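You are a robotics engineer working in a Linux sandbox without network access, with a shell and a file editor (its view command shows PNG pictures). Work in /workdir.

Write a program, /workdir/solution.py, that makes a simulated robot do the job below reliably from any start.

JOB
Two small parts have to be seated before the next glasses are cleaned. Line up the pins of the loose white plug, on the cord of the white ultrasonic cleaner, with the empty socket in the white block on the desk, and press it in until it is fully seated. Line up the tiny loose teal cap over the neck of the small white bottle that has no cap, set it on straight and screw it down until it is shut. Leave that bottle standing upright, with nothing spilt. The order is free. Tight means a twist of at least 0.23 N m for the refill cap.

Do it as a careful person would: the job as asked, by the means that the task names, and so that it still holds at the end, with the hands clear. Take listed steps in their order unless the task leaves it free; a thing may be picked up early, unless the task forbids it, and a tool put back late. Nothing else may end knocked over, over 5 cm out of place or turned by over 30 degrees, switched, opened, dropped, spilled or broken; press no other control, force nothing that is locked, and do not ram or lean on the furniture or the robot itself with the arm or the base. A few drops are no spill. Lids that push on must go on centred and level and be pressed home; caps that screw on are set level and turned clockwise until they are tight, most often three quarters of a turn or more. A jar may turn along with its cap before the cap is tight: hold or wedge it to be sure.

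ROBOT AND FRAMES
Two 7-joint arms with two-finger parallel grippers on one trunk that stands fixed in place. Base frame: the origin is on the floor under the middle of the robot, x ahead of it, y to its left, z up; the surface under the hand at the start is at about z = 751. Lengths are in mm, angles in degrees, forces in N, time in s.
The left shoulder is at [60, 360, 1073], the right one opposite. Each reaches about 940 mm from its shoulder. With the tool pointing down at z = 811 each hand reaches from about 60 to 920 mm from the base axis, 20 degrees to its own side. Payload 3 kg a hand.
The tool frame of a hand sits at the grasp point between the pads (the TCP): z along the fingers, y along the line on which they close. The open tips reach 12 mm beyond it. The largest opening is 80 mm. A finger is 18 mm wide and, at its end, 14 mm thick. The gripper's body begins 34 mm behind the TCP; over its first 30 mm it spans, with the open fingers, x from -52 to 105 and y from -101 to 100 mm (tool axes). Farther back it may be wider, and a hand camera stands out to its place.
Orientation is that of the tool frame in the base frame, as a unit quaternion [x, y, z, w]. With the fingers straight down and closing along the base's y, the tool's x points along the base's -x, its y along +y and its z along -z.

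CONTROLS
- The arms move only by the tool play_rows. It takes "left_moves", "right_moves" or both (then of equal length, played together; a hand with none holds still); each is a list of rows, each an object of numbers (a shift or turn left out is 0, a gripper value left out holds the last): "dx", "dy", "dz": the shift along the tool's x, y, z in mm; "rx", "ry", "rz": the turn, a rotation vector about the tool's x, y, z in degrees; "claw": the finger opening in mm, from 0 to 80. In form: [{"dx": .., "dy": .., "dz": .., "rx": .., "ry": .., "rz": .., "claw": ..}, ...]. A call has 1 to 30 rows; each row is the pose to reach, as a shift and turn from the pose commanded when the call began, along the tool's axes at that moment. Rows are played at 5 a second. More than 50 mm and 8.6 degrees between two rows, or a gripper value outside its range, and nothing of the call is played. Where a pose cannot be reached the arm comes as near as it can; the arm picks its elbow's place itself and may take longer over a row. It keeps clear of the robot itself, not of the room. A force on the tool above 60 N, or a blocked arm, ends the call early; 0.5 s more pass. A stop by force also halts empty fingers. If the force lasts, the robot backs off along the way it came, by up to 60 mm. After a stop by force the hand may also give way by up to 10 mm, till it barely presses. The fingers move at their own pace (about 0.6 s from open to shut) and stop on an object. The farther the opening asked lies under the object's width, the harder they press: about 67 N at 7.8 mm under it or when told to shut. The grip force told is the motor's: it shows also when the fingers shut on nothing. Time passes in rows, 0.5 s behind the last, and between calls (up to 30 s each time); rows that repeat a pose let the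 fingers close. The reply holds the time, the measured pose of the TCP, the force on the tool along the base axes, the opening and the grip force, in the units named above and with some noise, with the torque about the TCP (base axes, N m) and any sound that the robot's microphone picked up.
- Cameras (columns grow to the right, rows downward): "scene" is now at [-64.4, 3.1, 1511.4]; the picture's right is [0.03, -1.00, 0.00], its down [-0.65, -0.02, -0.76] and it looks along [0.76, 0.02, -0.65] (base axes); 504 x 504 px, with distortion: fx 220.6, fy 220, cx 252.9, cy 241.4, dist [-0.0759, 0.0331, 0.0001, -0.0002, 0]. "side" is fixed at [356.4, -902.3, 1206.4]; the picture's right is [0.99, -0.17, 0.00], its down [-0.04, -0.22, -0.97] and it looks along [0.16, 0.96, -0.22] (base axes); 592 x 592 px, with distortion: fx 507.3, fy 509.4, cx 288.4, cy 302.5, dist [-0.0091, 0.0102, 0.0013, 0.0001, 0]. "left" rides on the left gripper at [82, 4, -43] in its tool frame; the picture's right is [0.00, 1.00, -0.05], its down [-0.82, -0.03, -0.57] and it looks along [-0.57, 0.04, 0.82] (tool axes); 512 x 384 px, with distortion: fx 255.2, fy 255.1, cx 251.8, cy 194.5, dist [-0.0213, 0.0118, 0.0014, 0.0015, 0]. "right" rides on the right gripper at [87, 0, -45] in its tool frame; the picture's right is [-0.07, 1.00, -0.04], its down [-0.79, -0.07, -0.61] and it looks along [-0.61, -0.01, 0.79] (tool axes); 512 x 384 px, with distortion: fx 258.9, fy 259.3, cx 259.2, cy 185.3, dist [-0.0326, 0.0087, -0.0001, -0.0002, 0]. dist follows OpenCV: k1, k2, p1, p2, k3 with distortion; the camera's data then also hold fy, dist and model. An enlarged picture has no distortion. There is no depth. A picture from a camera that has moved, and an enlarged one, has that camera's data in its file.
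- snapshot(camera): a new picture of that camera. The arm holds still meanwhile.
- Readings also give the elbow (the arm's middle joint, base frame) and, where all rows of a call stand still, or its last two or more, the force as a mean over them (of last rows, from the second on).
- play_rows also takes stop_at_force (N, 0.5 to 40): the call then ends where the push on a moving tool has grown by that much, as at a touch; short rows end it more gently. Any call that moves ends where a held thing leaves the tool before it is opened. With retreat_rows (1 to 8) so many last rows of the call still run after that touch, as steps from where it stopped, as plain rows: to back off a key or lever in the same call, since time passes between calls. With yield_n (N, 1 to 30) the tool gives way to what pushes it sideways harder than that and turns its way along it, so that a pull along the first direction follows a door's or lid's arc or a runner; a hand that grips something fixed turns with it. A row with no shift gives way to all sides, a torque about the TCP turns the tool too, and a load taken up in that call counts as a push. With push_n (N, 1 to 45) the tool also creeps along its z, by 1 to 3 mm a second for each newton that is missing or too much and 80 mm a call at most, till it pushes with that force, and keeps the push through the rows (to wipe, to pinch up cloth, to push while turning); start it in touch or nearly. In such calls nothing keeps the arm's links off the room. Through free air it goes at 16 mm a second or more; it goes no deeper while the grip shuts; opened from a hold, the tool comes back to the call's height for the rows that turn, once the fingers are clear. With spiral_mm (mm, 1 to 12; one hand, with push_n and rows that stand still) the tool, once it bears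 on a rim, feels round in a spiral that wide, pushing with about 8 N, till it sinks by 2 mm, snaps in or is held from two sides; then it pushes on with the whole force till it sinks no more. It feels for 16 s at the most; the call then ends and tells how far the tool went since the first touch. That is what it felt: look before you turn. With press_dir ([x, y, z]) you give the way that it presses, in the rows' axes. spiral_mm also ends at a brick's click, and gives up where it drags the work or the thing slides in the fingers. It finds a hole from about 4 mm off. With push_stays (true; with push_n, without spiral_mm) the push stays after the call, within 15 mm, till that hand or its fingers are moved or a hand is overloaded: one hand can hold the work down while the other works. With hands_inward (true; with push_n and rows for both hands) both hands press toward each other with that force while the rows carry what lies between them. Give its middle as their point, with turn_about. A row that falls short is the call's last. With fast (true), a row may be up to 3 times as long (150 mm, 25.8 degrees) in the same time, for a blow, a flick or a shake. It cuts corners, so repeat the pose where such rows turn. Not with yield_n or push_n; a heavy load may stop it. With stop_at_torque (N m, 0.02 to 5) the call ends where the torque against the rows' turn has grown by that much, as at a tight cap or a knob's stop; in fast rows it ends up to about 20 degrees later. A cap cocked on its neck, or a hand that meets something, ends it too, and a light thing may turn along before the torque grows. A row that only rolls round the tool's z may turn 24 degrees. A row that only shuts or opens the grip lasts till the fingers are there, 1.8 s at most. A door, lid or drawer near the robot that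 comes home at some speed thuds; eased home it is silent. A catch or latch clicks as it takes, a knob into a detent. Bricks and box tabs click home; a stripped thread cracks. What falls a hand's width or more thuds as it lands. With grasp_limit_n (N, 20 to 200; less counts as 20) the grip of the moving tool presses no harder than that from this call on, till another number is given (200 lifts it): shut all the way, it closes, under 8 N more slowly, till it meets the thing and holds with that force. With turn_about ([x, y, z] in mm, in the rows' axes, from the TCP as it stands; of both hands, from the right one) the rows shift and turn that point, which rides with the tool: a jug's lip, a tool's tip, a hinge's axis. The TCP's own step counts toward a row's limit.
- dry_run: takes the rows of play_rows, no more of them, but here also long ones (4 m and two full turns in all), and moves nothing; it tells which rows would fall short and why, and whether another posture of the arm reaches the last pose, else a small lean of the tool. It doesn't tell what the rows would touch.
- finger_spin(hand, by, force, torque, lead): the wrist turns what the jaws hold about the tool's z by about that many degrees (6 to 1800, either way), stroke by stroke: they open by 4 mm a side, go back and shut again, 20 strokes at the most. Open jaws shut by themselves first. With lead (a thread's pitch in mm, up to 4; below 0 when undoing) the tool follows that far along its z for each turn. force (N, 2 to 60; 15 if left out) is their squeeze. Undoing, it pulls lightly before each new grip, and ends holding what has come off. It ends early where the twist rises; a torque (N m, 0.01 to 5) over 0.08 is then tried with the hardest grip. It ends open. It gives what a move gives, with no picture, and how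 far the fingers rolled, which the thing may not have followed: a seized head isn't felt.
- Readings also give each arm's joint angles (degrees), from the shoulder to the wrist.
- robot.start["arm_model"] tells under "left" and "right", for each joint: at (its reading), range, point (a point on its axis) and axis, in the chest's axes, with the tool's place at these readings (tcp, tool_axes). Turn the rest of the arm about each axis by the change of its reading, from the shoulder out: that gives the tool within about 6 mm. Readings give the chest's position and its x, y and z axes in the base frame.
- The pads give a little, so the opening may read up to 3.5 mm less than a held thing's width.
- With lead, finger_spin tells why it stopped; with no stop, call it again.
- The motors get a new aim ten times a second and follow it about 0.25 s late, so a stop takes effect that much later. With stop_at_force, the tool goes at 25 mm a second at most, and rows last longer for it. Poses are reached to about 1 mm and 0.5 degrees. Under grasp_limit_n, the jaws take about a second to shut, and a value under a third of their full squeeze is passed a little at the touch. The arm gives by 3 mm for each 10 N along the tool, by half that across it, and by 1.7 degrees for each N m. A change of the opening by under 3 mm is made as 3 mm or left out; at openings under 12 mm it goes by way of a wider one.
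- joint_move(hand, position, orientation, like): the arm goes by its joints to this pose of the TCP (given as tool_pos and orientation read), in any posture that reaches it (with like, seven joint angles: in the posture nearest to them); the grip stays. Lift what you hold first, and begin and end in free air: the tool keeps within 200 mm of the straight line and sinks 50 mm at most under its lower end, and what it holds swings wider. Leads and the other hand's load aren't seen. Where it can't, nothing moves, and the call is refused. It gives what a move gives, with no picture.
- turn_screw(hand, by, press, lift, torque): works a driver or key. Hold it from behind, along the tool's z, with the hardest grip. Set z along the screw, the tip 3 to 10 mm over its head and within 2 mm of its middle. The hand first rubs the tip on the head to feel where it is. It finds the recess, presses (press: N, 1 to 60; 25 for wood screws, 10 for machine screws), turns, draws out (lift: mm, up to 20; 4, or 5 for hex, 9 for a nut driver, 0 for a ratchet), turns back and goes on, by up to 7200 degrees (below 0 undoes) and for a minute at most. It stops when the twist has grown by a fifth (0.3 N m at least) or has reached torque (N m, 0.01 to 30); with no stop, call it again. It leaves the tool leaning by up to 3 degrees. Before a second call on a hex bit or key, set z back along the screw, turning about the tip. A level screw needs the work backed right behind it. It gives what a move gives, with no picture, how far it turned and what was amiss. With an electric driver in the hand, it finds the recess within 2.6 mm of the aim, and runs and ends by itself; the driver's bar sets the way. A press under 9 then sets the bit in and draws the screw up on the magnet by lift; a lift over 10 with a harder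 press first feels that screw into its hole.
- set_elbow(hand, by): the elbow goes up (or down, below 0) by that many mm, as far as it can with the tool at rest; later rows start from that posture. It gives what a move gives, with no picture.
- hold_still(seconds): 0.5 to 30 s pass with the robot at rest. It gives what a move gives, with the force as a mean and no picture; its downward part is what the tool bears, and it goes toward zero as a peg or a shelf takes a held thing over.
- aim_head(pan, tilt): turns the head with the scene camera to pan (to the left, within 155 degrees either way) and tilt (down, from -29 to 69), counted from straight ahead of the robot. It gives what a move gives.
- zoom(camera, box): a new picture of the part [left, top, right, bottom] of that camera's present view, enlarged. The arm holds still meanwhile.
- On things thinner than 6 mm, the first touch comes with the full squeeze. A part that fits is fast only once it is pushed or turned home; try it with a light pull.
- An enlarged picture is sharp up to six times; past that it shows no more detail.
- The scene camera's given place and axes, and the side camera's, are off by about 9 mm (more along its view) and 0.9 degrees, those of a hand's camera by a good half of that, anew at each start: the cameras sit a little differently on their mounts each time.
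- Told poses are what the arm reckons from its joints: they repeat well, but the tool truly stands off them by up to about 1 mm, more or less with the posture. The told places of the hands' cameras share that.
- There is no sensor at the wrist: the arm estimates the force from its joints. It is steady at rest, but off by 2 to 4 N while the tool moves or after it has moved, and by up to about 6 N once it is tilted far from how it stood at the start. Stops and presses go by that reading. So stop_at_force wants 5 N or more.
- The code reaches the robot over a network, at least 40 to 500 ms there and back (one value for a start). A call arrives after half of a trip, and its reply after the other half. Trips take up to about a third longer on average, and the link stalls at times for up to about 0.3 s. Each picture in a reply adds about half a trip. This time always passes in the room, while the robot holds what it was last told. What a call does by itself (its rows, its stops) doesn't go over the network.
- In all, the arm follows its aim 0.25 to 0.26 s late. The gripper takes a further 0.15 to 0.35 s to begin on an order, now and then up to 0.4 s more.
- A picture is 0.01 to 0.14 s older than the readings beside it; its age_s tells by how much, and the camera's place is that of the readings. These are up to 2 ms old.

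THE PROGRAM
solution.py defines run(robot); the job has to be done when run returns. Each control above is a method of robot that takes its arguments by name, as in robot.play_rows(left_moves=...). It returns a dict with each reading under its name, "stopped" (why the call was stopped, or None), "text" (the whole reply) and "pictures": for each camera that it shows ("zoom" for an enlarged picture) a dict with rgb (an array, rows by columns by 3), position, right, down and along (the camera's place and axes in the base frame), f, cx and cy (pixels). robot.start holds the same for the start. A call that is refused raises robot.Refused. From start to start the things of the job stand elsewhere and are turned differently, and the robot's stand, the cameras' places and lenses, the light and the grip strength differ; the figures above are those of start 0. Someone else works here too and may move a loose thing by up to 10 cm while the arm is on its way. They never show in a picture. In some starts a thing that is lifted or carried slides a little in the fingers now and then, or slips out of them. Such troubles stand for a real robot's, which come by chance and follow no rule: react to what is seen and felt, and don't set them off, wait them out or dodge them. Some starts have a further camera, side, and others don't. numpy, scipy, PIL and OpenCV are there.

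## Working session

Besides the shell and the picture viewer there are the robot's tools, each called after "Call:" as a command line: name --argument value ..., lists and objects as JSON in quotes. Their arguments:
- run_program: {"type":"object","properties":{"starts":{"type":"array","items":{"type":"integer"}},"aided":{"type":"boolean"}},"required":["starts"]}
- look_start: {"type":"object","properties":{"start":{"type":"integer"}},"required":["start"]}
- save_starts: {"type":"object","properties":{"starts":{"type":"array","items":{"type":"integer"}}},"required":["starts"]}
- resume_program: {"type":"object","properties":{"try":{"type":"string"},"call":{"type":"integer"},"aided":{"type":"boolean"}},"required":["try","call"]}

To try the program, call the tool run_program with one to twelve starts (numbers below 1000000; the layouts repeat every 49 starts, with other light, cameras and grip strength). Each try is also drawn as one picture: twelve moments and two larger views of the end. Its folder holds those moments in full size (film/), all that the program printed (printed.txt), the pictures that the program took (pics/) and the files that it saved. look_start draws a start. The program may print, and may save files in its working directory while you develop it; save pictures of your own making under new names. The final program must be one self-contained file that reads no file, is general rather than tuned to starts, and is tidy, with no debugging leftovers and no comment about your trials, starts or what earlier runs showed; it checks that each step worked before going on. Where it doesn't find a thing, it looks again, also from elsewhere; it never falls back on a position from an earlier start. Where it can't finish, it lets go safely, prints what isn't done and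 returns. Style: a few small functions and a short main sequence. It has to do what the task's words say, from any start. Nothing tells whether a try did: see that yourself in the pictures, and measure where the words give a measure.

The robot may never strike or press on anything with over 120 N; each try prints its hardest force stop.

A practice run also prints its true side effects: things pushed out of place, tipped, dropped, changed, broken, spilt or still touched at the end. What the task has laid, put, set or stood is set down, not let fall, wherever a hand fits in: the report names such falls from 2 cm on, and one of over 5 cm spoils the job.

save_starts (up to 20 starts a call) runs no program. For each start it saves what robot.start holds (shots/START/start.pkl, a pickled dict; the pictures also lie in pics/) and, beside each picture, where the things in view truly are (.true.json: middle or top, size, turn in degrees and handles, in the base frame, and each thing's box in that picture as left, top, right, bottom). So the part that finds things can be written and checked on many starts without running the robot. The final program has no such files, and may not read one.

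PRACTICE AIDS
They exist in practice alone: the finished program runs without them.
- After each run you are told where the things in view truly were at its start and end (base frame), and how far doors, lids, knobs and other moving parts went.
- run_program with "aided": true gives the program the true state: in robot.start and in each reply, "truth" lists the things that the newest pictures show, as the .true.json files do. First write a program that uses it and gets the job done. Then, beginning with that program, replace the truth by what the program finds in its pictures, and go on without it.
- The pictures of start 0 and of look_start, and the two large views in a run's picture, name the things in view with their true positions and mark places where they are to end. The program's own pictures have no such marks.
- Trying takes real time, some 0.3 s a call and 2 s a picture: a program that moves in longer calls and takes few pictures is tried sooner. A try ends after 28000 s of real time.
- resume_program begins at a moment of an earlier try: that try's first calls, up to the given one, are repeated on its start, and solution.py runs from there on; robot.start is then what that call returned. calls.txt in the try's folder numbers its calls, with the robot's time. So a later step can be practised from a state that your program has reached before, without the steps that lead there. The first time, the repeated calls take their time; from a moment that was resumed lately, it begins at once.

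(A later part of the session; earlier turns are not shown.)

View /tmp/m.png

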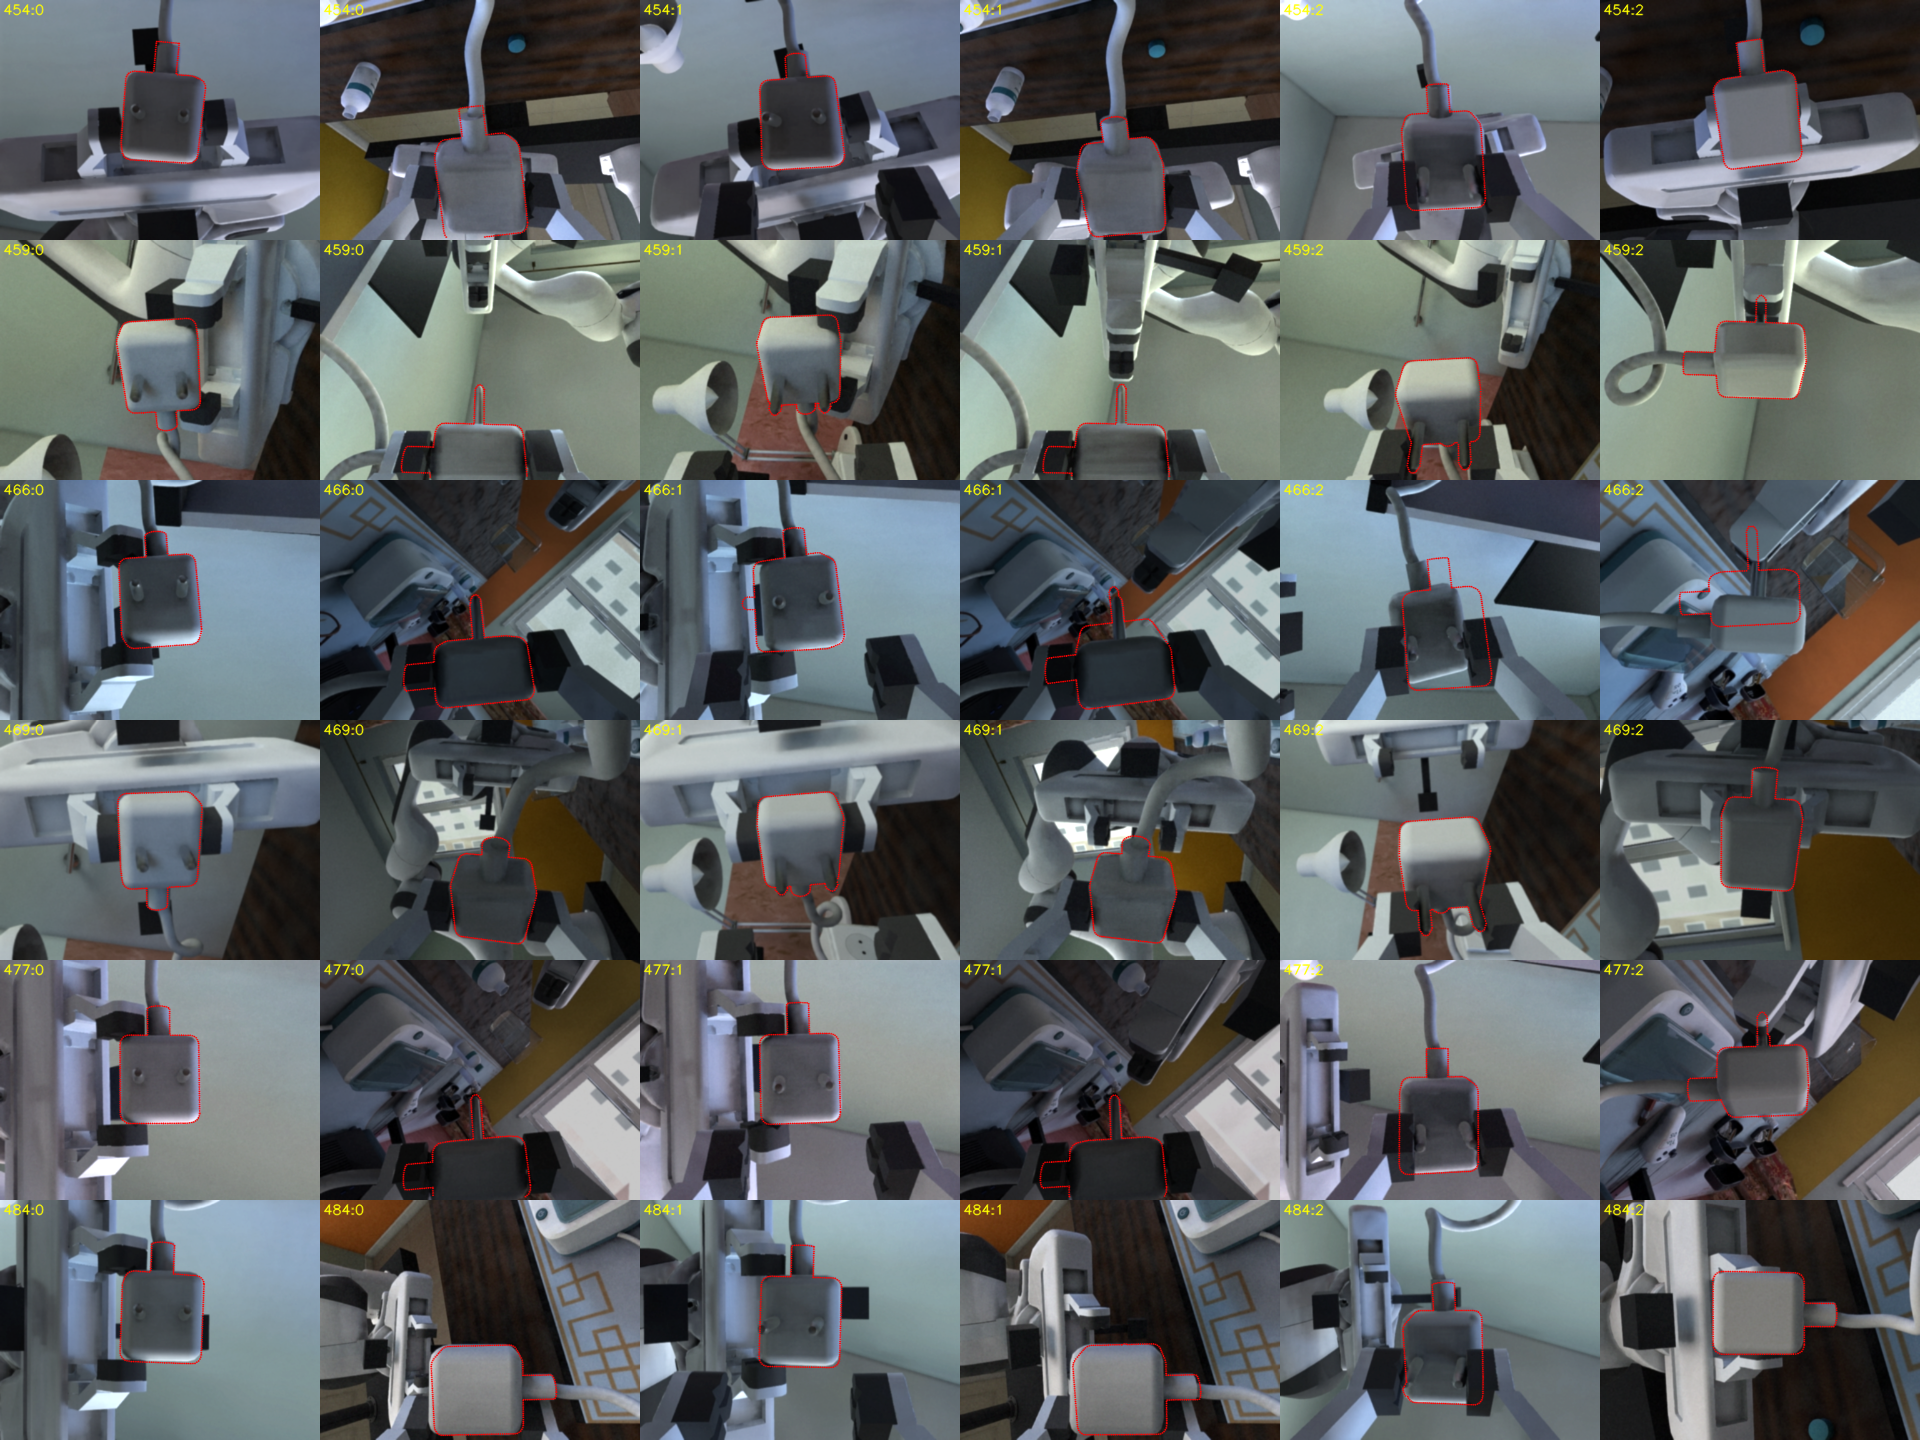

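```bash
cd /workdir && ls && wc -l src/*.py && cat src/a_head.py src/b_arm.py src/c_move.py
```

```text
dev
good_059.py
pics
runs
shots
solution.py
src
src_bak_045
src_bak_052
src_bak_056
src_bak_058
src_bak_062
src_bak_070
src_bak_075
src_bak_077
src_bak_081
src_bak_085
start0
   93 src/a_head.py
   65 src/b_arm.py
  302 src/c_move.py
   82 src/d_view.py
   96 src/e_fit.py
  192 src/f_find.py
  185 src/g_cap.py
  226 src/h_plug.py
  231 src/i_plugging.py
   23 src/j_main.py
 1495 total
"""Screw the cap on the refill bottle and plug in the ultrasonic cleaner.

Lengths are in mm and angles in degrees; a pose is a 4 x 4 matrix in the base frame.
"""
import contextlib
import itertools
from collections import namedtuple

import cv2
import numpy as np
from scipy import ndimage
from scipy.optimize import least_squares
from scipy.spatial.distance import cdist
from scipy.spatial.transform import Rotation
from scipy.stats import binom

UP = np.array([0.0, 0.0, 1.0])
TEAL, WHITE = (-1, 1, 0), (1, 1, -1)
PLUG_WIDTH, PLUG_CLAW, CORD_WIDTH, CORD_CLAW = 38, 52, 6.5, 32
PINS_WIDTH, PINS_CLAW = 23.6, 38
CORD_OUTLET, CORD_LENGTH = (-165, 292, 16), 380
SWING_SPOTS = (-180, 55, 0), (-195, 100, 0), (-240, 110, 0)
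OFFER_SPOTS = (-250, 110, 185), (-235, 145, 235)
OFFERS = (-195, 35, 0), (-210, 35, 30), (-180, 35, -30), (-190, 15, -90), (-30, 0, 90)
RNG = np.random.default_rng(0)
SEEDS = np.array([(-a, 20, a, 110, b, 40, c) for a in (-40, 0, 40) for b in (-90, 0, 90) for c in (-130, 40)], float)

Plan = namedtuple("Plan", "worth arm route postures")
Handing = namedtuple("Handing", "worth offer turn give hold")
Fit = namedtuple("Fit", "share place")


class Failed(Exception):
    """A step could not be done."""


# ---------------------------------------------------------------- geometry

def unit(v):
    return v / np.maximum(np.linalg.norm(v, axis=-1, keepdims=True), 1e-9)


def length(v):
    return np.linalg.norm(v, axis=-1)


def pose(place=(0, 0, 0), turn=(0, 0, 0)):
    """Pose (or a stack of poses) from a place and a rotation vector."""
    place, turn = np.broadcast_arrays(np.asarray(place, float), np.asarray(turn, float))
    T = np.tile(np.eye(4), place.shape[:-1] + (1, 1))
    T[..., :3, :3] = Rotation.from_rotvec(np.radians(turn)).as_matrix()
    T[..., :3, 3] = place
    return T


def turn_of(T):
    return np.degrees(Rotation.from_matrix(T[..., :3, :3]).as_rotvec())


def inverse(T):
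    return np.linalg.inv(T)


def apply(T, points):
    points = np.asarray(points, float)
    if points.ndim == 1:
        return T[..., :3, :3] @ points + T[..., :3, 3]
    return points @ np.swapaxes(T[..., :3, :3], -1, -2) + T[..., None, :3, 3]


def shifted(T, by):
    return pose(by) @ T


def tool_pose(place, heading, lean=0.0):
    """Fingers down with the camera towards heading, then the fingers swung that way by lean."""
    return pose(place, (0, 0, heading)) @ pose(turn=(0, -lean, 0)) @ pose(turn=(180, 0, 0))


def bearing(v):
    return np.degrees(np.arctan2(v[1], v[0]))


def heading_of(tool):
    return bearing(np.cross(UP, tool[:3, 1]))


def between(A, B, shares):
    """Poses on the straight way from A to B."""
    step = inverse(A) @ B
    return [A @ pose(step[..., :3, 3] * s, turn_of(step) * s) for s in shares]


# ---------------------------------------------------------------- arm model and planning

class Kinematics:
    """One arm as a chain of joints, wrapped in spheres. Works on stacks of postures."""

    def __init__(self, model, chest, camera):
        self.zero = np.array(model["at"])
        self.low, self.high = np.array(model["range"]).T
        self.low[3] = 35  # keeps the elbow short of its full stretch
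        self.points = np.array(model["point"]) + chest
        self.axes = unit(np.array(model["axis"]))
        self.cross = np.cross(np.eye(3), self.axes[:, None])
        self.tool = pose(np.array(model["tcp"]) + chest, turn_of(np.array(model["tool_axes"]).T))
        shoulder, elbow, wrist = self.points[[1, 3, 4]]
        mirror = -np.sign(shoulder[1])  # the left arm is the right one's mirror image
        back = self.axes[4] * np.sign(self.axes[4] @ (elbow - wrist))
        forearm = ((0, 0, 58), (0, 65, 62), (-20, 93, 34), (70, 88, 42), (130, 80, 42), (190, 40, 62), (250, 0, 65), (320, 0, 68))
        self.links = [(4, wrist + b * back + mirror * s * self.axes[5], r) for b, s, r in forearm] + [
            (2, elbow, 95), (2, (shoulder + elbow) / 2, 90),
            (0, shoulder, 125), (0, shoulder - 140 * UP, 90), (0, shoulder - 280 * UP, 105)]
        self.hand = np.array(
            [(0, y, -53, 21) for y in np.linspace(-82, 82, 9)] + [(0, y, -80, 30) for y in np.linspace(-75, 75, 7)]
            + [(-38, y, z, 18) for y in (-12, 12) for z in (-54, -72)]
            + [(*apply(camera, (0, 0, -15)), 22), (60, 0, -78, 16)]
            + [(0, 88 * mirror, -105, 16), (0, 0, -128, 50), (0, -62 * mirror, -122, 32), (0, 0, -190, 56), (0, 0, -245, 56)])

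    def chain(self, Q):
        """The motion of each link away from the model's posture."""
        a = np.radians(Q - self.zero)[..., None, None]
        R = np.eye(3) + np.sin(a) * self.cross + (1 - np.cos(a)) * (self.cross @ self.cross)
        T = np.tile(np.eye(4), Q.shape + (1, 1))
        T[..., :3, :3] = R
        T[..., :3, 3] = self.points - np.einsum("bjkl,jl->bjk", R, self.points)
        for j in range(1, 7):
            T[:, j] = T[:, j - 1] @ T[:, j]
        return T

    def solve(self, Q, goals, steps=40):
        """Postures near Q that reach the goals, and which of them do."""
        for _ in range(steps):
            T = self.chain(Q)
            tool = T[:, 6] @ self.tool
            miss = np.c_[(goals[..., :3, 3] - tool[:, :3, 3]) / 300,
                         np.radians(turn_of(goals[..., :3, :3] @ tool[:, :3, :3].swapaxes(1, 2)))]
            axes = np.einsum("bjkl,jl->bjk", T[..., :3, :3], self.axes)
            points = np.einsum("bjkl,jl->bjk", T[..., :3, :3], self.points) + T[..., :3, 3]
            J = np.concatenate([np.cross(axes, tool[:, None, :3, 3] - points) / 300, axes], 2)
            step = np.degrees(J @ np.linalg.solve(J.swapaxes(1, 2) @ J + 1e-3 * np.eye(6), miss[..., None]))[..., 0]
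            Q = np.clip(Q + step / np.maximum(1, length(step) / 40)[:, None], self.low + 2, self.high - 2)
        return Q, length(miss) < 2e-3

    def hand_spheres(self, claw):
        """Centres and radii in the tool frame. The fingertips are left out, as they go among the things."""
        hand = np.array([(0, claw / 2 + 14, -22, 13), (0, -claw / 2 - 14, -22, 13), *self.hand])
        return hand[:, :3], hand[:, 3]

    def spheres(self, Q, claw):
        T, (hand, radii) = self.chain(Q), self.hand_spheres(claw)
        centres = [apply(T[:, 6] @ self.tool, hand)] + [apply(T[:, j], [c]) for j, c, _ in self.links]
        return np.concatenate(centres, 1), np.r_[radii, [r for _, _, r in self.links]]

    def slack(self, Q):
        return np.minimum(Q - self.low, self.high - Q).min(-1)


class Room:
    """Boxes that the arms keep clear of, in the desk frame.

    That frame lies on the desk under the socket's holes, with x into the socket and y to the left.
    """

    def __init__(self):
        self.desk = None
        self.boxes = {
            "shelf": [(-80, 95, 250), (235, 1000, 320)], "shelf end": [(-80, 68, 234), (235, 95, 320)],
            "shelf leg": [(50, 68, 0), (200, 105, 250)], "block": [(0, -54, 0), (70, 54, 128)],
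            "cleaner": [(-252, 290, 0), (-122, 500, 100)], "glasses": [(-52, 229, 0), (-22, 365, 44)],
            "temples": [(-40, 240, 0), (115, 380, 42)],
            "lamp": [(-80, -240, 285), (240, -60, 460)], "monitor": [(70, 400, 320), (170, 1030, 680)],
            "jug": [(-530, 615, 0), (-245, 940, 150)], "left things": [(-300, 545, 0), (235, 1200, 130)],
            "back": [(130, -400, 0), (400, 1200, 250)], "wall": [(240, -900, 0), (400, 1500, 1500)],
            "side wall": [(-1500, -900, 0), (400, -720, 1500)]}

    def at(self, *point):
        return apply(self.desk, point)

    def at_block(self, points):
        x, y, _ = apply(inverse(self.desk), points).T
        return (x > -5) & (y < 85)

    def note_bottle(self, foot):
        """The bottle is kept as its axis; clearance() adds its radius."""
        x, y, _ = apply(inverse(self.desk), foot)
        self.boxes["bottle"] = [(x, y, 0), (x, y, 90)]

    def clearance(self, centres, radii, skip):
        """For each set of spheres, the least gap to the boxes and the least height over the desk."""
        local = apply(inverse(self.desk), centres).astype(np.float32).T.copy()
        gaps = np.inf
        for name, box in self.boxes.items():
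            if name not in skip:
                gap = np.sqrt(sum((v - v.clip(low, high)) ** 2 for v, low, high in zip(local, *np.float32(box))))
                gaps = np.minimum(gaps, gap - 23 * (name == "bottle"))
        return (gaps.T - radii).min(1), (local[2].T - radii).min(1)

    def hides(self, target, eye):
        line = np.linspace(target + unit(eye - target), eye, 100)[None]
        return self.clearance(line, 0, skip=("glasses", "temples", "jug"))[0][0] <= 0


class Arm:
    """One arm: its readings, its moves and the choice of its postures."""

    def __init__(self, cell, side):
        self.cell, self.side, self.width = cell, side, np.inf
        self.mount = inverse(self.tool) @ cell.lenses[side].pose
        self.kin = Kinematics(cell.state["arm_model"][side], cell.state["chest position"], self.mount)
        self.rest = tool_pose((400, 480 if side == "left" else -480, 1200), 180)

    def read(self, name):
        return np.array(self.cell.state[f"{self.side}_{name}"], float)

    @property
    def tool(self):
        return pose(self.read("tool_pos"), Rotation.from_quat(self.read("orientation")).as_rotvec(degrees=True))

    @property
    def other(self):
        return self.cell.right if self.side == "left" else self.cell.left

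    def play(self, steps, claw=None, **options):
        """Play steps given in the tool frame; tells why the call was stopped, if it was."""
        rows = [dict(zip(("dx", "dy", "dz", "rx", "ry", "rz"), map(float, (*T[:3, 3], *turn_of(T))))) for T in steps]
        if claw is not None:
            rows = [dict(row, claw=float(claw)) for row in rows]
        return self.cell.do("play_rows", **{f"{self.side}_moves": rows}, **options)["stopped"]

    def move(self, goal, pace=40, **options):
        """Go straight to the goal. The last row is short, so that the arm settles exactly."""
        step = inverse(self.tool) @ goal
        way, turn = length(step[:3, 3]), length(turn_of(step))
        count = int(max(way / pace, turn / 8)) + 1
        if count > 28:
            return self.move(between(self.tool, goal, [0.5])[0], pace, **options) or self.move(goal, pace, **options)
        last = 1 / max(way / 2.5, turn / 1.2, 1)
        shares = [*np.linspace(0, 1 - last, count + 1)[1:], 1] if last < 0.5 else [1]
        return self.play(between(np.eye(4), step, shares), **options)

    def settle(self, goal):
        """Go to the goal and take out what error is left."""
        self.move(goal, 20)
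        for _ in range(3):
            step = inverse(self.tool) @ goal
            if max(length(step[:3, 3]), length(turn_of(step))) < 0.3:
                break
            self.play([step @ pose((0, 0, -2.5))] * 2 + [step])

    def grip(self, claw, force=200):
        self.width = np.inf
        self.play([np.eye(4)], claw, grasp_limit_n=force)

    def apart(self, centres, radii, beside):
        """For each set of spheres, the least gap to the other arm in the posture beside, or else as it is now."""
        others, sizes = self.other.kin.spheres((self.other.read("joint angles") if beside is None else beside)[None], 60)
        sizes[-len(self.kin.links):] += 30  # an elbow drifts off its planned course
        return ((cdist(centres.reshape(-1, 3), others[0]) - sizes).min(1).reshape(-1, len(radii)) - radii).min(1)

    def clearance(self, Q, claw, skip=(), beside=None):
        """For each posture, the least gap to the room and the robot, and the least height over the desk."""
        centres, radii = self.kin.spheres(Q, claw)
        gap, height = self.cell.room.clearance(centres[:, :-3], radii[:-3], skip)
        own = length(centres[:, :-8, None] - centres[:, None, -4:]) - radii[:-8, None] - radii[-4:]
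        return np.minimum(gap, np.minimum(self.apart(centres, radii, beside), own.min((1, 2)))), height

    def hand_gaps(self, routes, claw, floor=0, skip=()):
        """For each route (a list of poses), the least gap that the hand alone has at its poses."""
        centres, radii = self.kin.hand_spheres(claw)
        gap, height = self.cell.room.clearance(apply(np.reshape(routes, (-1, 4, 4)), centres), radii, skip)
        return np.minimum(gap, height - floor).reshape(len(routes), -1).min(1)

    def choose(self, routes, claw, merit=0.0, margin=25, least=0, floor=0, skip=(), beside=(None,), seeds=SEEDS):
        """Of several routes the best that the arm can follow clear of everything, or None.

        beside tells the posture of the other arm, pose by pose.
        """
        if not routes:
            return None
        routes, now, gap = np.array(routes), self.read("joint angles"), self.hand_gaps(routes, claw, floor, skip)
        merit = RNG.normal(merit, self.cell.variety, len(routes))
        promise = np.where(gap > least, merit + 2 * np.minimum(gap / margin, 1), -np.inf)
        order, best = np.argsort(-promise)[:min(900, (gap > least).sum())], None
        for batch in (order[k:k + 30] for k in range(0, len(order), 30)):
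            if best and best.worth > promise[batch[0]] + 0.3:
                break
            index = np.repeat(batch, len(seeds) + 1)
            Q = np.tile([now, *seeds], (len(batch), 1))[:, None]
            ease = np.full(len(Q), np.inf)
            for step in range(4 * routes.shape[1] - 3):
                goals, = between(routes[index, step // 4], routes[index, (step + 3) // 4], [step % 4 / 4])
                postures, keep = self.kin.solve(Q[:, -1], goals, 5 if step else 20)
                gap_now, height = self.clearance(postures, claw, skip, beside[:(step + 7) // 4][-1])
                gap_now = np.minimum(gap_now, height - floor)
                ease = np.minimum(ease, 2 * np.minimum(gap_now / margin, 1) + np.minimum(self.kin.slack(postures) / 20, 1))
                keep &= gap_now > least
                Q, index, ease = np.concatenate([Q, postures[:, None]], 1)[keep], index[keep], ease[keep]
                if not len(Q):
                    break
            worth = ease + merit[index] - length(Q[:, 1, :5:2]) / 400 - length(Q[:, 1] - now) / 600
            best = best_plan([best] + [Plan(w, self, routes[i], q[1::4]) for w, i, q in zip(worth, index, Q)])
        return best

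    def rate(self, ways):
        """For chains of postures: their cost, the way covered along each, and how far it stays within safe gaps."""
        Q = ways.reshape(-1, 7)
        gap, height = np.reshape(self.clearance(Q, self.read("finger_gap")), (2, len(ways), -1))
        places = (self.kin.chain(Q)[:, 6] @ self.kin.tool)[:, :3, 3].reshape(len(ways), -1, 3)
        strides = length(np.gradient(places, axis=1)) + 2 * length(np.gradient(ways, axis=1))
        risk = 60 * np.maximum(0, 1 - gap / 90) ** 3 + 30 * np.maximum(0, 1 - height / 160) ** 2
        run, gap = strides.cumsum(1), np.minimum(gap, height)
        needed = np.minimum(gap[:, :1] + run / 12, gap[:, -1:] + (run[:, -1:] - run) / 12).clip(max=45) - 10
        return (strides * (1 + risk)).sum(1), run, (gap - needed).min(1)

    def way_to(self, goal):
        """Postures that lead to the goal in short stages, well clear of things and high over the desk."""
        curve = binom.pmf(range(5), 4, np.linspace(0, 1, 60)[:, None])
        best = np.linspace(self.read("joint angles"), goal, 5)
        for spread in (0, 35, 50, 70):
            middle = best
            while spread > 4:
                knots = np.tile(best, (32, 1, 1))
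                knots[1:, 1:4] = RNG.normal(middle[1:4], spread, (31, 3, 7)).clip(self.kin.low + 5, self.kin.high - 5)
                cost, _, safety = self.rate(curve @ knots)
                knots = knots[np.argsort(cost - 100 * np.minimum(safety, 0))]
                best, middle, spread = knots[0], knots[:6].mean(0), spread * 0.8
            cost, run, safety = (value[0] for value in self.rate(curve @ best[None]))
            if safety > 0 and (spread or cost < 1.3 * run[-1]):
                stops = np.linspace(0, run[-1], int(run[-1] / 220) + 2)[1:]
                return (curve @ best)[np.searchsorted(run, stops)]
        raise Failed("the arm has no clear way")

    def travel(self, goal):
        """Go to a posture by the joints."""
        for Q in self.way_to(goal):
            T = self.kin.chain(Q[None])[0, 6] @ self.kin.tool
            if self.cell.do("joint_move", hand=self.side, position=T[:3, 3].tolist(), like=Q.tolist(),
                            orientation=Rotation.from_matrix(T[:3, :3]).as_quat().tolist())["stopped"]:
                raise Failed("the arm met something on its way")

    def park(self):
        if length((self.tool - self.rest)[:3, 3]) > 20:
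            self.travel(sure(self.choose([[self.rest]], 80)).postures[0])

    def view(self, target, reach):
        """An enlarged picture of what lies within reach of the target."""
        return self.cell.zoom(self.side, self.tool @ self.mount, target, reach)

    def aim(self, target, side, slope, distance, rolls=range(-180, 180, 30)):
        """Point the camera at the target from about that side, slope and distance; tells whether it could."""
        for back, drop, swing in itertools.product((0, 50, 110, 190), (0, 12, -12), (0, 20, -20)):
            camera = pose(target, (side + swing + 90) * UP) @ pose(turn=(drop - slope - 90, 0, 0))
            camera = camera @ pose((0, 0, -distance - back))
            if not self.cell.room.hides(target, camera[:3, 3]):
                routes = [[camera @ pose(turn=roll * UP) @ inverse(self.mount)] for roll in rolls]
                plan = self.choose(routes, 80, margin=80, least=45, floor=65)
                if plan:
                    self.travel(plan.postures[0])
                    return True
        return False

    def approach(self, goal):
        """Go to the goal gently; on meeting something, go back."""
        start = self.tool
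        if self.move(goal, 5, stop_at_force=12):
            self.move(start, 15)
            raise Failed("the hand met something on its way")
        self.settle(goal)

    def holds(self):
        return abs(self.read("finger_gap") - self.width) < 5

    def take(self, width, force=200):
        self.grip(0, force)
        self.width = width
        if not self.holds():
            raise Failed("the fingers missed what they should take")

    def carry(self, way):
        for goal in way:
            if self.move(goal, 15) or not self.holds():
                raise Failed("what the hand carried slipped out or got caught")

    def put_down(self, way):
        """Carry what is held along the way, the last leg of it only till it touches."""
        self.carry(way[:-1])
        self.move(way[-1], 5, stop_at_force=7)

    def press(self, direction, force, **options):
        self.play([np.eye(4)] * 12, push_n=force, press_dir=(direction @ self.tool[:3, :3]).tolist(), **options)

    def withdraw(self, claw, way):
        """Let go and draw back along the fingers, as far as there is room for it."""
        self.grip(claw)
        ways = np.linspace(20, way, 5)
        routes = [[self.tool, self.tool @ pose(-back * UP)] for back in ways]
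        plan = self.choose(routes, claw, ways / 50, margin=10, least=-30, floor=-30, skip=["bottle"], seeds=())
        self.move((plan.route if plan else routes[0])[1], 15)


def best_plan(plans):
    return max(filter(None, plans), key=lambda plan: plan.worth, default=None)


def sure(plan):
    if plan is None:
        raise Failed("no arm can get there")
    return plan


def begin(plans):
    """Bring an arm to the start of the best of the plans."""
    plan = sure(best_plan(plans))
    if not plan.arm.other.holds():
        plan.arm.other.park()
    plan.arm.travel(plan.postures[0])
    return plan


class Cell:
    """The robot with its newest readings, and the room."""

    def __init__(self, robot):
        self.robot, self.state, self.room, self.sounds = robot, dict(robot.start), Room(), ""
        self.variety = 0.0  # grows with each new try of a step, so that other plans get their turn
        self.lenses = {name: View(picture) for name, picture in robot.start["pictures"].items()}
        self.corrections = {name: np.eye(4) for name in self.lenses}
        self.arms = self.left, self.right = Arm(self, "left"), Arm(self, "right")

    def do(self, control, **arguments):
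        try:
            reply = getattr(self.robot, control)(**arguments)
        except self.robot.Refused as refusal:
            raise Failed(f"{control} was refused: {refusal}") from None
        self.state.update(reply)
        self.sounds += "".join(line for line in reply["text"].splitlines() if line.startswith("heard"))
        return reply

    def park(self):
        for arm in self.arms:
            arm.park()

    def turn_head(self, pan, tilt):
        self.do("aim_head", pan=pan, tilt=tilt)
        self.lenses["scene"] = View(self.do("snapshot", camera="scene")["pictures"]["scene"])

    def view(self, target, reach):
        """An enlarged picture from the head of what lies within reach of the target."""
        return self.zoom("scene", self.lenses["scene"].pose, target, reach)

    def zoom(self, camera, place, target, reach):
        lens = self.lenses[camera]
        x, y, depth = apply(inverse(place @ self.corrections[camera]), target)
        half = lens.size * min(0.5, reach * lens.focal / depth / lens.size[1])
        middle = np.clip(lens.middle + lens.focal * np.array([x, y]) / depth, half, lens.size - half)
        box = [int(v) for v in (*(middle - half), *(middle + half))]
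        return View(self.do("zoom", camera=camera, box=box)["pictures"]["zoom"], self.corrections[camera])
```

```bash
cd /workdir && cat src/h_plug.py
```

```text
# ---------------------------------------------------------------- the plug

def seat_of(room):
    """The plug's pose in the socket, with its cord hanging down."""
    return room.desk @ pose((-11.5, 0, 80), (0, 0, -90)) @ pose(turn=(90, 0, 0))


def about(point, turn):
    """The motion that turns things about a point, by a rotation vector."""
    return pose(point, turn) @ pose(-point)


def coil(hand, cord):
    """The turn of an upright hand at that place that would take the coils out of the cord: its writhe, undone."""
    far = np.outer(np.geomspace(3, 3000, 150), UP)
    line = np.r_[hand + far[::-1], np.linspace(hand, cord[0] + 10 * UP, 10)[:-1],
                 cord + np.linspace(10 * UP, 0, len(cord)), cord[-1] - far]
    steps, apart = np.gradient(line, axis=0), line[:, None] - line
    return -np.degrees(((np.cross(steps[:, None], steps) * apart).sum(2) / (length(apart) ** 3 + 1)).sum() / 2)


def unwinding(room, plug, cord, beside):
    """The turn about the vertical that undoes the cord's coils and points it at the robot.

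    beside tells where the hand comes down, as the cord may arch right over the plug.
    """
    turns = np.arange(-720, 721, 360) - bearing(plug[:3, 1] @ room.desk[:3, :3])
    return turns[abs(turns - coil(apply(plug, (beside, 0, 0)), cord)).argmin()]


def way_in(grasp, aside=0):
    """Poses that bring the hand down beside a grasp and then over to it, so that a finger pushes the cord away."""
    return [grasp @ pose((0, aside, -100)), grasp @ pose((0, aside, -32)), grasp]


def hindrance(arm, grasp, cord, claw):
    """How badly the hand gets into the cord, or its fingertips into other things, on the way to a grasp."""
    gap, height = arm.cell.room.clearance(apply(grasp, [[(0, side * (claw / 2 + 7), 2) for side in (1, -1)]]), 11, ())
    swept = np.concatenate([apply(inverse(grasp), cord) + back * UP for back in range(0, 100, 6)])
    centres, radii = arm.kin.hand_spheres(claw)
    depths = (radii + 5 - cdist(swept, centres)).reshape(17, -1).max(1)
    return depths.clip(0).sum() / (claw - 12) + max(0, 4 - gap[0], 6 - height[0])


def sidesteps(grasp, cord):
    """How far to either side of a grasp the hand has to come down, for the cord never to get between its fingers."""
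    x, y, z = apply(inverse(grasp), cord[12:]).T
    passing, reach = (abs(x) < 11) & (z < 12), PLUG_CLAW / 2 + 14
    if (abs(y[passing & (z > -26)]) < reach - 3).any():
        return set()
    free = [aside for aside in range(-24, 25, 4) if (abs(y[passing & (z <= -26)] - aside) > reach + 3).all()]
    return {min(side, key=abs) for side in ([a for a in free if a <= 0], [a for a in free if a >= 0]) if side}


def side_grasps(plug, slants):
    """Ways to take the plug by its sides: tool pose, the plug's pose in the hand, and merit.

    The closing fingers swivel the plug square to them, but they do not roll it.
    """
    level = np.clip(np.degrees(np.arctan(plug[2, 0] / plug[2, 2])), -22, 22)
    for swivel, roll in itertools.product((0, 12, -12, 22, -22), {0, level * (abs(level) > 10)}):
        for slant, way_round in itertools.product(slants, (1, -1)):
            grip = pose(turn=(0, roll, 0)) @ tool_pose((0, 0, 0), 90 * way_round, -slant * way_round) @ pose(-7 * UP)
            yield about(plug[:3, 3], swivel * UP) @ plug @ grip, inverse(grip), -(abs(swivel) / 25 + abs(roll) / 16) ** 2


def end_grasps(plug):
    """The same for taking it by its ends, with a finger's tip or edge next to the cord."""
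    face = np.mgrid[-13:14, :1, -7:8].reshape(3, -1).T
    for slant, way_round, back in itertools.product(range(0, 360, 12), (0, 180), ((0, 0, -19.5), (16, 0, -10), (-16, 0, -10))):
        grip = tool_pose(2 * UP, way_round, slant) @ pose(back)
        covered = (abs(apply(inverse(grip), face)[:, ::2] - (0, 3)) < 9).all(1).sum()
        if covered > 25:
            yield plug @ grip, inverse(grip), covered / 40 - 3.5


def pin_grasps(plug):
    """Tool poses that hold the plug across both pins."""
    for heading, slant in itertools.product((90, -90), range(0, 61, 12)):
        yield plug @ pose(-26 * UP, (0, 180, 0)) @ tool_pose((0, 0, 0), heading, slant) @ pose(-4 * UP)


def reaches(cell, grasps, plug, cord):
    """For those of the grasps that keep clear of the cord: the way in, the plug's pose in the hand, merit and unwinding."""
    turns = {side: unwinding(cell.room, plug, cord, 20 * side) for side in (-1, 0, 1)}
    for grasp, held, merit in grasps:
        if grasp[2, 2] < 0 and cell.right.hand_gaps([[grasp]], PLUG_CLAW)[0] > 3:
            for aside in sidesteps(grasp, cord):
                way = way_in(grasp, aside)
                yield (way, held, merit - hindrance(cell.right, grasp, cord, PLUG_CLAW) - (aside / 14) ** 2,
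                       turns[np.sign(round(apply(inverse(plug) @ way[1], -20 * UP)[0] / 24))])


def shows_pins(arm, held):
    """Whether the hand's camera sees the pins of a plug held like that."""
    return unit(apply(inverse(held), arm.mount[:3, 3]))[2] < 0.5


def elbow_room(room, spot):
    """The merit of a spot in the desk frame, by its distance from the bottle."""
    return min(0, length(np.subtract(spot, room.boxes["bottle"][0])) - 170) / 30


def twirl(room, grasp, places, turn):
    """Poses of the upright hand at these places of the desk frame, turning evenly on the way."""
    headings = heading_of(grasp) + np.linspace(0, turn, len(places))
    return pose(apply(room.desk, places), np.outer(headings, UP)) * (1, -1, -1, 1)


def swings(room, grasp, turn):
    """Ways, with their merits, to turn the hand over the open desk. A cord still coiled bears no pull.

    A wide turn to the right can also be spared, by drawing the coil up and out into a twist.
    """
    here = (inverse(room.desk) @ grasp)[:3, 3] * (1, 1, 0)
    for spot, early, short in itertools.product(SWING_SPOTS, (0, 0.5, 1), (0, 40, 80)):
        places = np.linspace(here + early * (spot - here), spot, 4)
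        pull = max(0, length(places[0] - CORD_OUTLET) - length(here - CORD_OUTLET))
        yield (twirl(room, grasp, places + 85 * UP, turn - np.clip(turn, -short, short)),
               elbow_room(room, spot) - pull / 30 - short / 200 - abs(turn) / 400)
    if turn < -120:
        places = (-220, 150, 100), (-225, 165, 300), (-215, 75, 245), (-170, 10, 170)
        yield twirl(room, grasp, places, turn + 360), elbow_room(room, (-220, 150, 0)) - 2


def plan_carrying(cell, ways, beside=(None,)):
    """A plan that takes the plug in one of these ways, swings it round over the open desk and brings it to the socket."""
    routes, merits = [], []
    for way, held, merit, turn in ways:
        ends = [seat_of(cell.room) @ pose(out * UP) @ inverse(held) for out in (50, 11)]
        merit += shows_pins(cell.right, held) / 3 - 2 * (ends[0][2, 2] + 0.65) ** 2
        for swing, ease in swings(cell.room, standing(way[2] @ held) @ inverse(held), turn):
            routes.append([*way, shifted(way[2], 20 * UP), *swing, *ends])
            merits.append(merit + ease)
    return cell.right.choose(routes, 44, merits, margin=20, least=3, beside=beside)


def plan_plugging(cell, plug, cord):
    """A plan that brings the plug straight from the desk to the socket, or None."""
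    return plan_carrying(cell, reaches(cell, side_grasps(plug, range(10, 70, 8)), plug, cord))


def plan_retaking(cell, plug, turn, beside=None):
    """A plan that brings the plug from the left hand to the socket, or None."""
    ways = [(way_in(plug @ grip), held, 0, turn) for grip, held, merit in side_grasps(np.eye(4), range(26, 60, 8)) if not merit]
    return plan_carrying(cell, ways, [beside] * 3 + [cell.left.kin.zero])


def plan_giving(cell, ways, offer, heading, beside):
    """A plan that brings the plug from the desk up to the left hand and draws back, or None."""
    routes, merits, (hand, radii) = [], [], cell.right.kin.hand_spheres(PLUG_CLAW)
    for way, held, merit, turn in ways:
        away, _, holding = way_in(offer @ inverse(held))
        if len(routes) < 500 and cell.right.apart(apply(holding, hand), radii, beside) > 8:
            for swing, ease in swings(cell.room, way[2], turn + heading):
                routes.append([*way, shifted(way[2], 20 * UP), *swing, holding, away])
                merits.append(merit + ease)
    return cell.right.choose(routes, 44, merits, margin=20, least=3, beside=[None] * 9 + [beside])


def plan_handing(cell, plug, cord):
    """Where the right hand can hold the plug up for the left, with the plans for both; or None."""
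    ways = reaches(cell, (*side_grasps(plug, range(0, 360, 10)), *end_grasps(plug)), plug, cord)
    ways, found = sorted(ways, key=lambda way: -way[2]), []
    for spot, (heading, pitch, roll) in itertools.product(OFFER_SPOTS, OFFERS):
        offer = cell.room.desk @ pose(spot, (heading - 90) * UP) @ pose(turn=(pitch, 0, 0)) @ pose((0, 30, 0), (0, roll, 0))
        hold = cell.left.choose([way_in(grasp) for grasp in pin_grasps(offer)], PINS_CLAW, -(np.arange(12) % 6 / 6) ** 2, least=5)
        take = hold and plan_retaking(cell, offer, -heading, hold.postures[-1])
        if give := take and plan_giving(cell, ways, offer, heading, hold.postures[-1]):
            found.append(Handing(give.worth + hold.worth + take.worth - 4.5, offer, -heading, give, hold))
        DBG.append((heading, pitch, roll, [p and round(float(p.worth), 1) for p in (hold, take, give)]))  # DEBUG
    return best_plan(found)


def standing(plug):
    """The plug's pose when it stands on its pins and its cord, at the same place."""
    return pose(plug[:3, 3], (bearing(plug[:3, 1]) - 90) * UP) @ pose(turn=(22, 0, 0))


def way_down(room, rest, held):
    """Poses that set the held plug on the desk, turned like rest and under it, and take the hand away."""
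    put = shifted(rest, (room.desk[2, 3] + 1 - apply(rest, np.concatenate(PLUG))[:, 2].min()) * UP) @ inverse(held)
    put[2, 3] = max(put[2, 3], room.desk[2, 3] + 15)
    return [shifted(put, 15 * UP), put, put @ pose(-75 * UP)]


def resting_places(room, plug, cord):
    """Poses on the open desk that the springy cord will put up with, and their merits.

    They lie on an arc round the cleaner, with the plug turned a little out of its coil and its pins down.
    """
    turn, moved = min(unwinding(room, plug, cord, beside) for beside in (-15, 15)), []
    for arc in range(-70, 50, 12):
        left, right = np.clip(turn - arc - 225, 0, 70), np.clip(turn - arc + 200, -40, 0)
        place = about(cord[-1], arc * UP) @ about(cord[72], left * UP) @ about(cord[5], right * UP) @ plug
        spot, wound = (inverse(room.desk) @ place)[:3, 3], max(0, turn - arc - left - 240)
        moved.append((place, elbow_room(room, spot) - (length(spot - (-190, 100, 25)) / 80) ** 2 - wound / 20))
    for place, merit in sorted(moved, key=lambda pair: -pair[1])[:3]:
        upright = standing(place)
        for rest in (*between(place, upright, (0, 0.3, 0.6, 1)), *upright @ pose(turn=np.outer((-40, -20, 20), (1, 0, 0)))):
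            yield rest, merit - length(turn_of(inverse(upright) @ rest)) / 20


def plan_shifting(cell, plug, cord):
    """A plan that lays the plug where it is easier to take, or None."""
    places, routes, merits = list(resting_places(cell.room, plug, cord)), [], []
    for way, held, merit, _ in reaches(cell, (*side_grasps(plug, range(0, 360, 10)), *end_grasps(plug)), plug, cord):
        for rest, room_there in places:
            routes.append([*way, shifted(way[2], 15 * UP), *way_down(cell.room, rest, held)])
            merits.append(merit + room_there)
    return best_plan(arm.choose(routes, PLUG_CLAW, merits, margin=20, least=3) for arm in cell.arms)


def plan_dragging(cell, cord):
    """A plan that draws the plug by its cord, in an arc round the cleaner, out to the open desk, or None."""
    outlet, routes, merits = cell.room.at(*CORD_OUTLET), [], []
    arc = bearing(cell.room.at(-195, 100, 0) - outlet) - bearing(cord[0] - outlet)
    for k, skew, way_round, lean in itertools.product(range(12, 70, 6), (0, 20, -20), (0, 180), range(-50, 51, 10)):
        grasp = tool_pose(cord[k], bearing(cord[k + 3] - cord[k - 3]) + skew + way_round, lean)
        rise = max(0, cell.room.desk[2, 3] + 4.5 - apply(grasp, [(9, 0, 12), (-9, 0, 12)])[:, 2].min())
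        drawn = [about(outlet, arc * share * UP) @ shifted(grasp, rise * UP) for share in (0, 1 / 3, 2 / 3, 1)]
        routes.append([drawn[0] @ pose(-75 * UP), *drawn, drawn[-1] @ pose(-75 * UP)])
        merits.append(-hindrance(cell.right, drawn[0], cord, CORD_CLAW) - k / 50 - abs(skew) / 40 - rise / 4)
    return best_plan(arm.choose(routes, CORD_CLAW, merits, margin=20, least=3) for arm in cell.arms)
```

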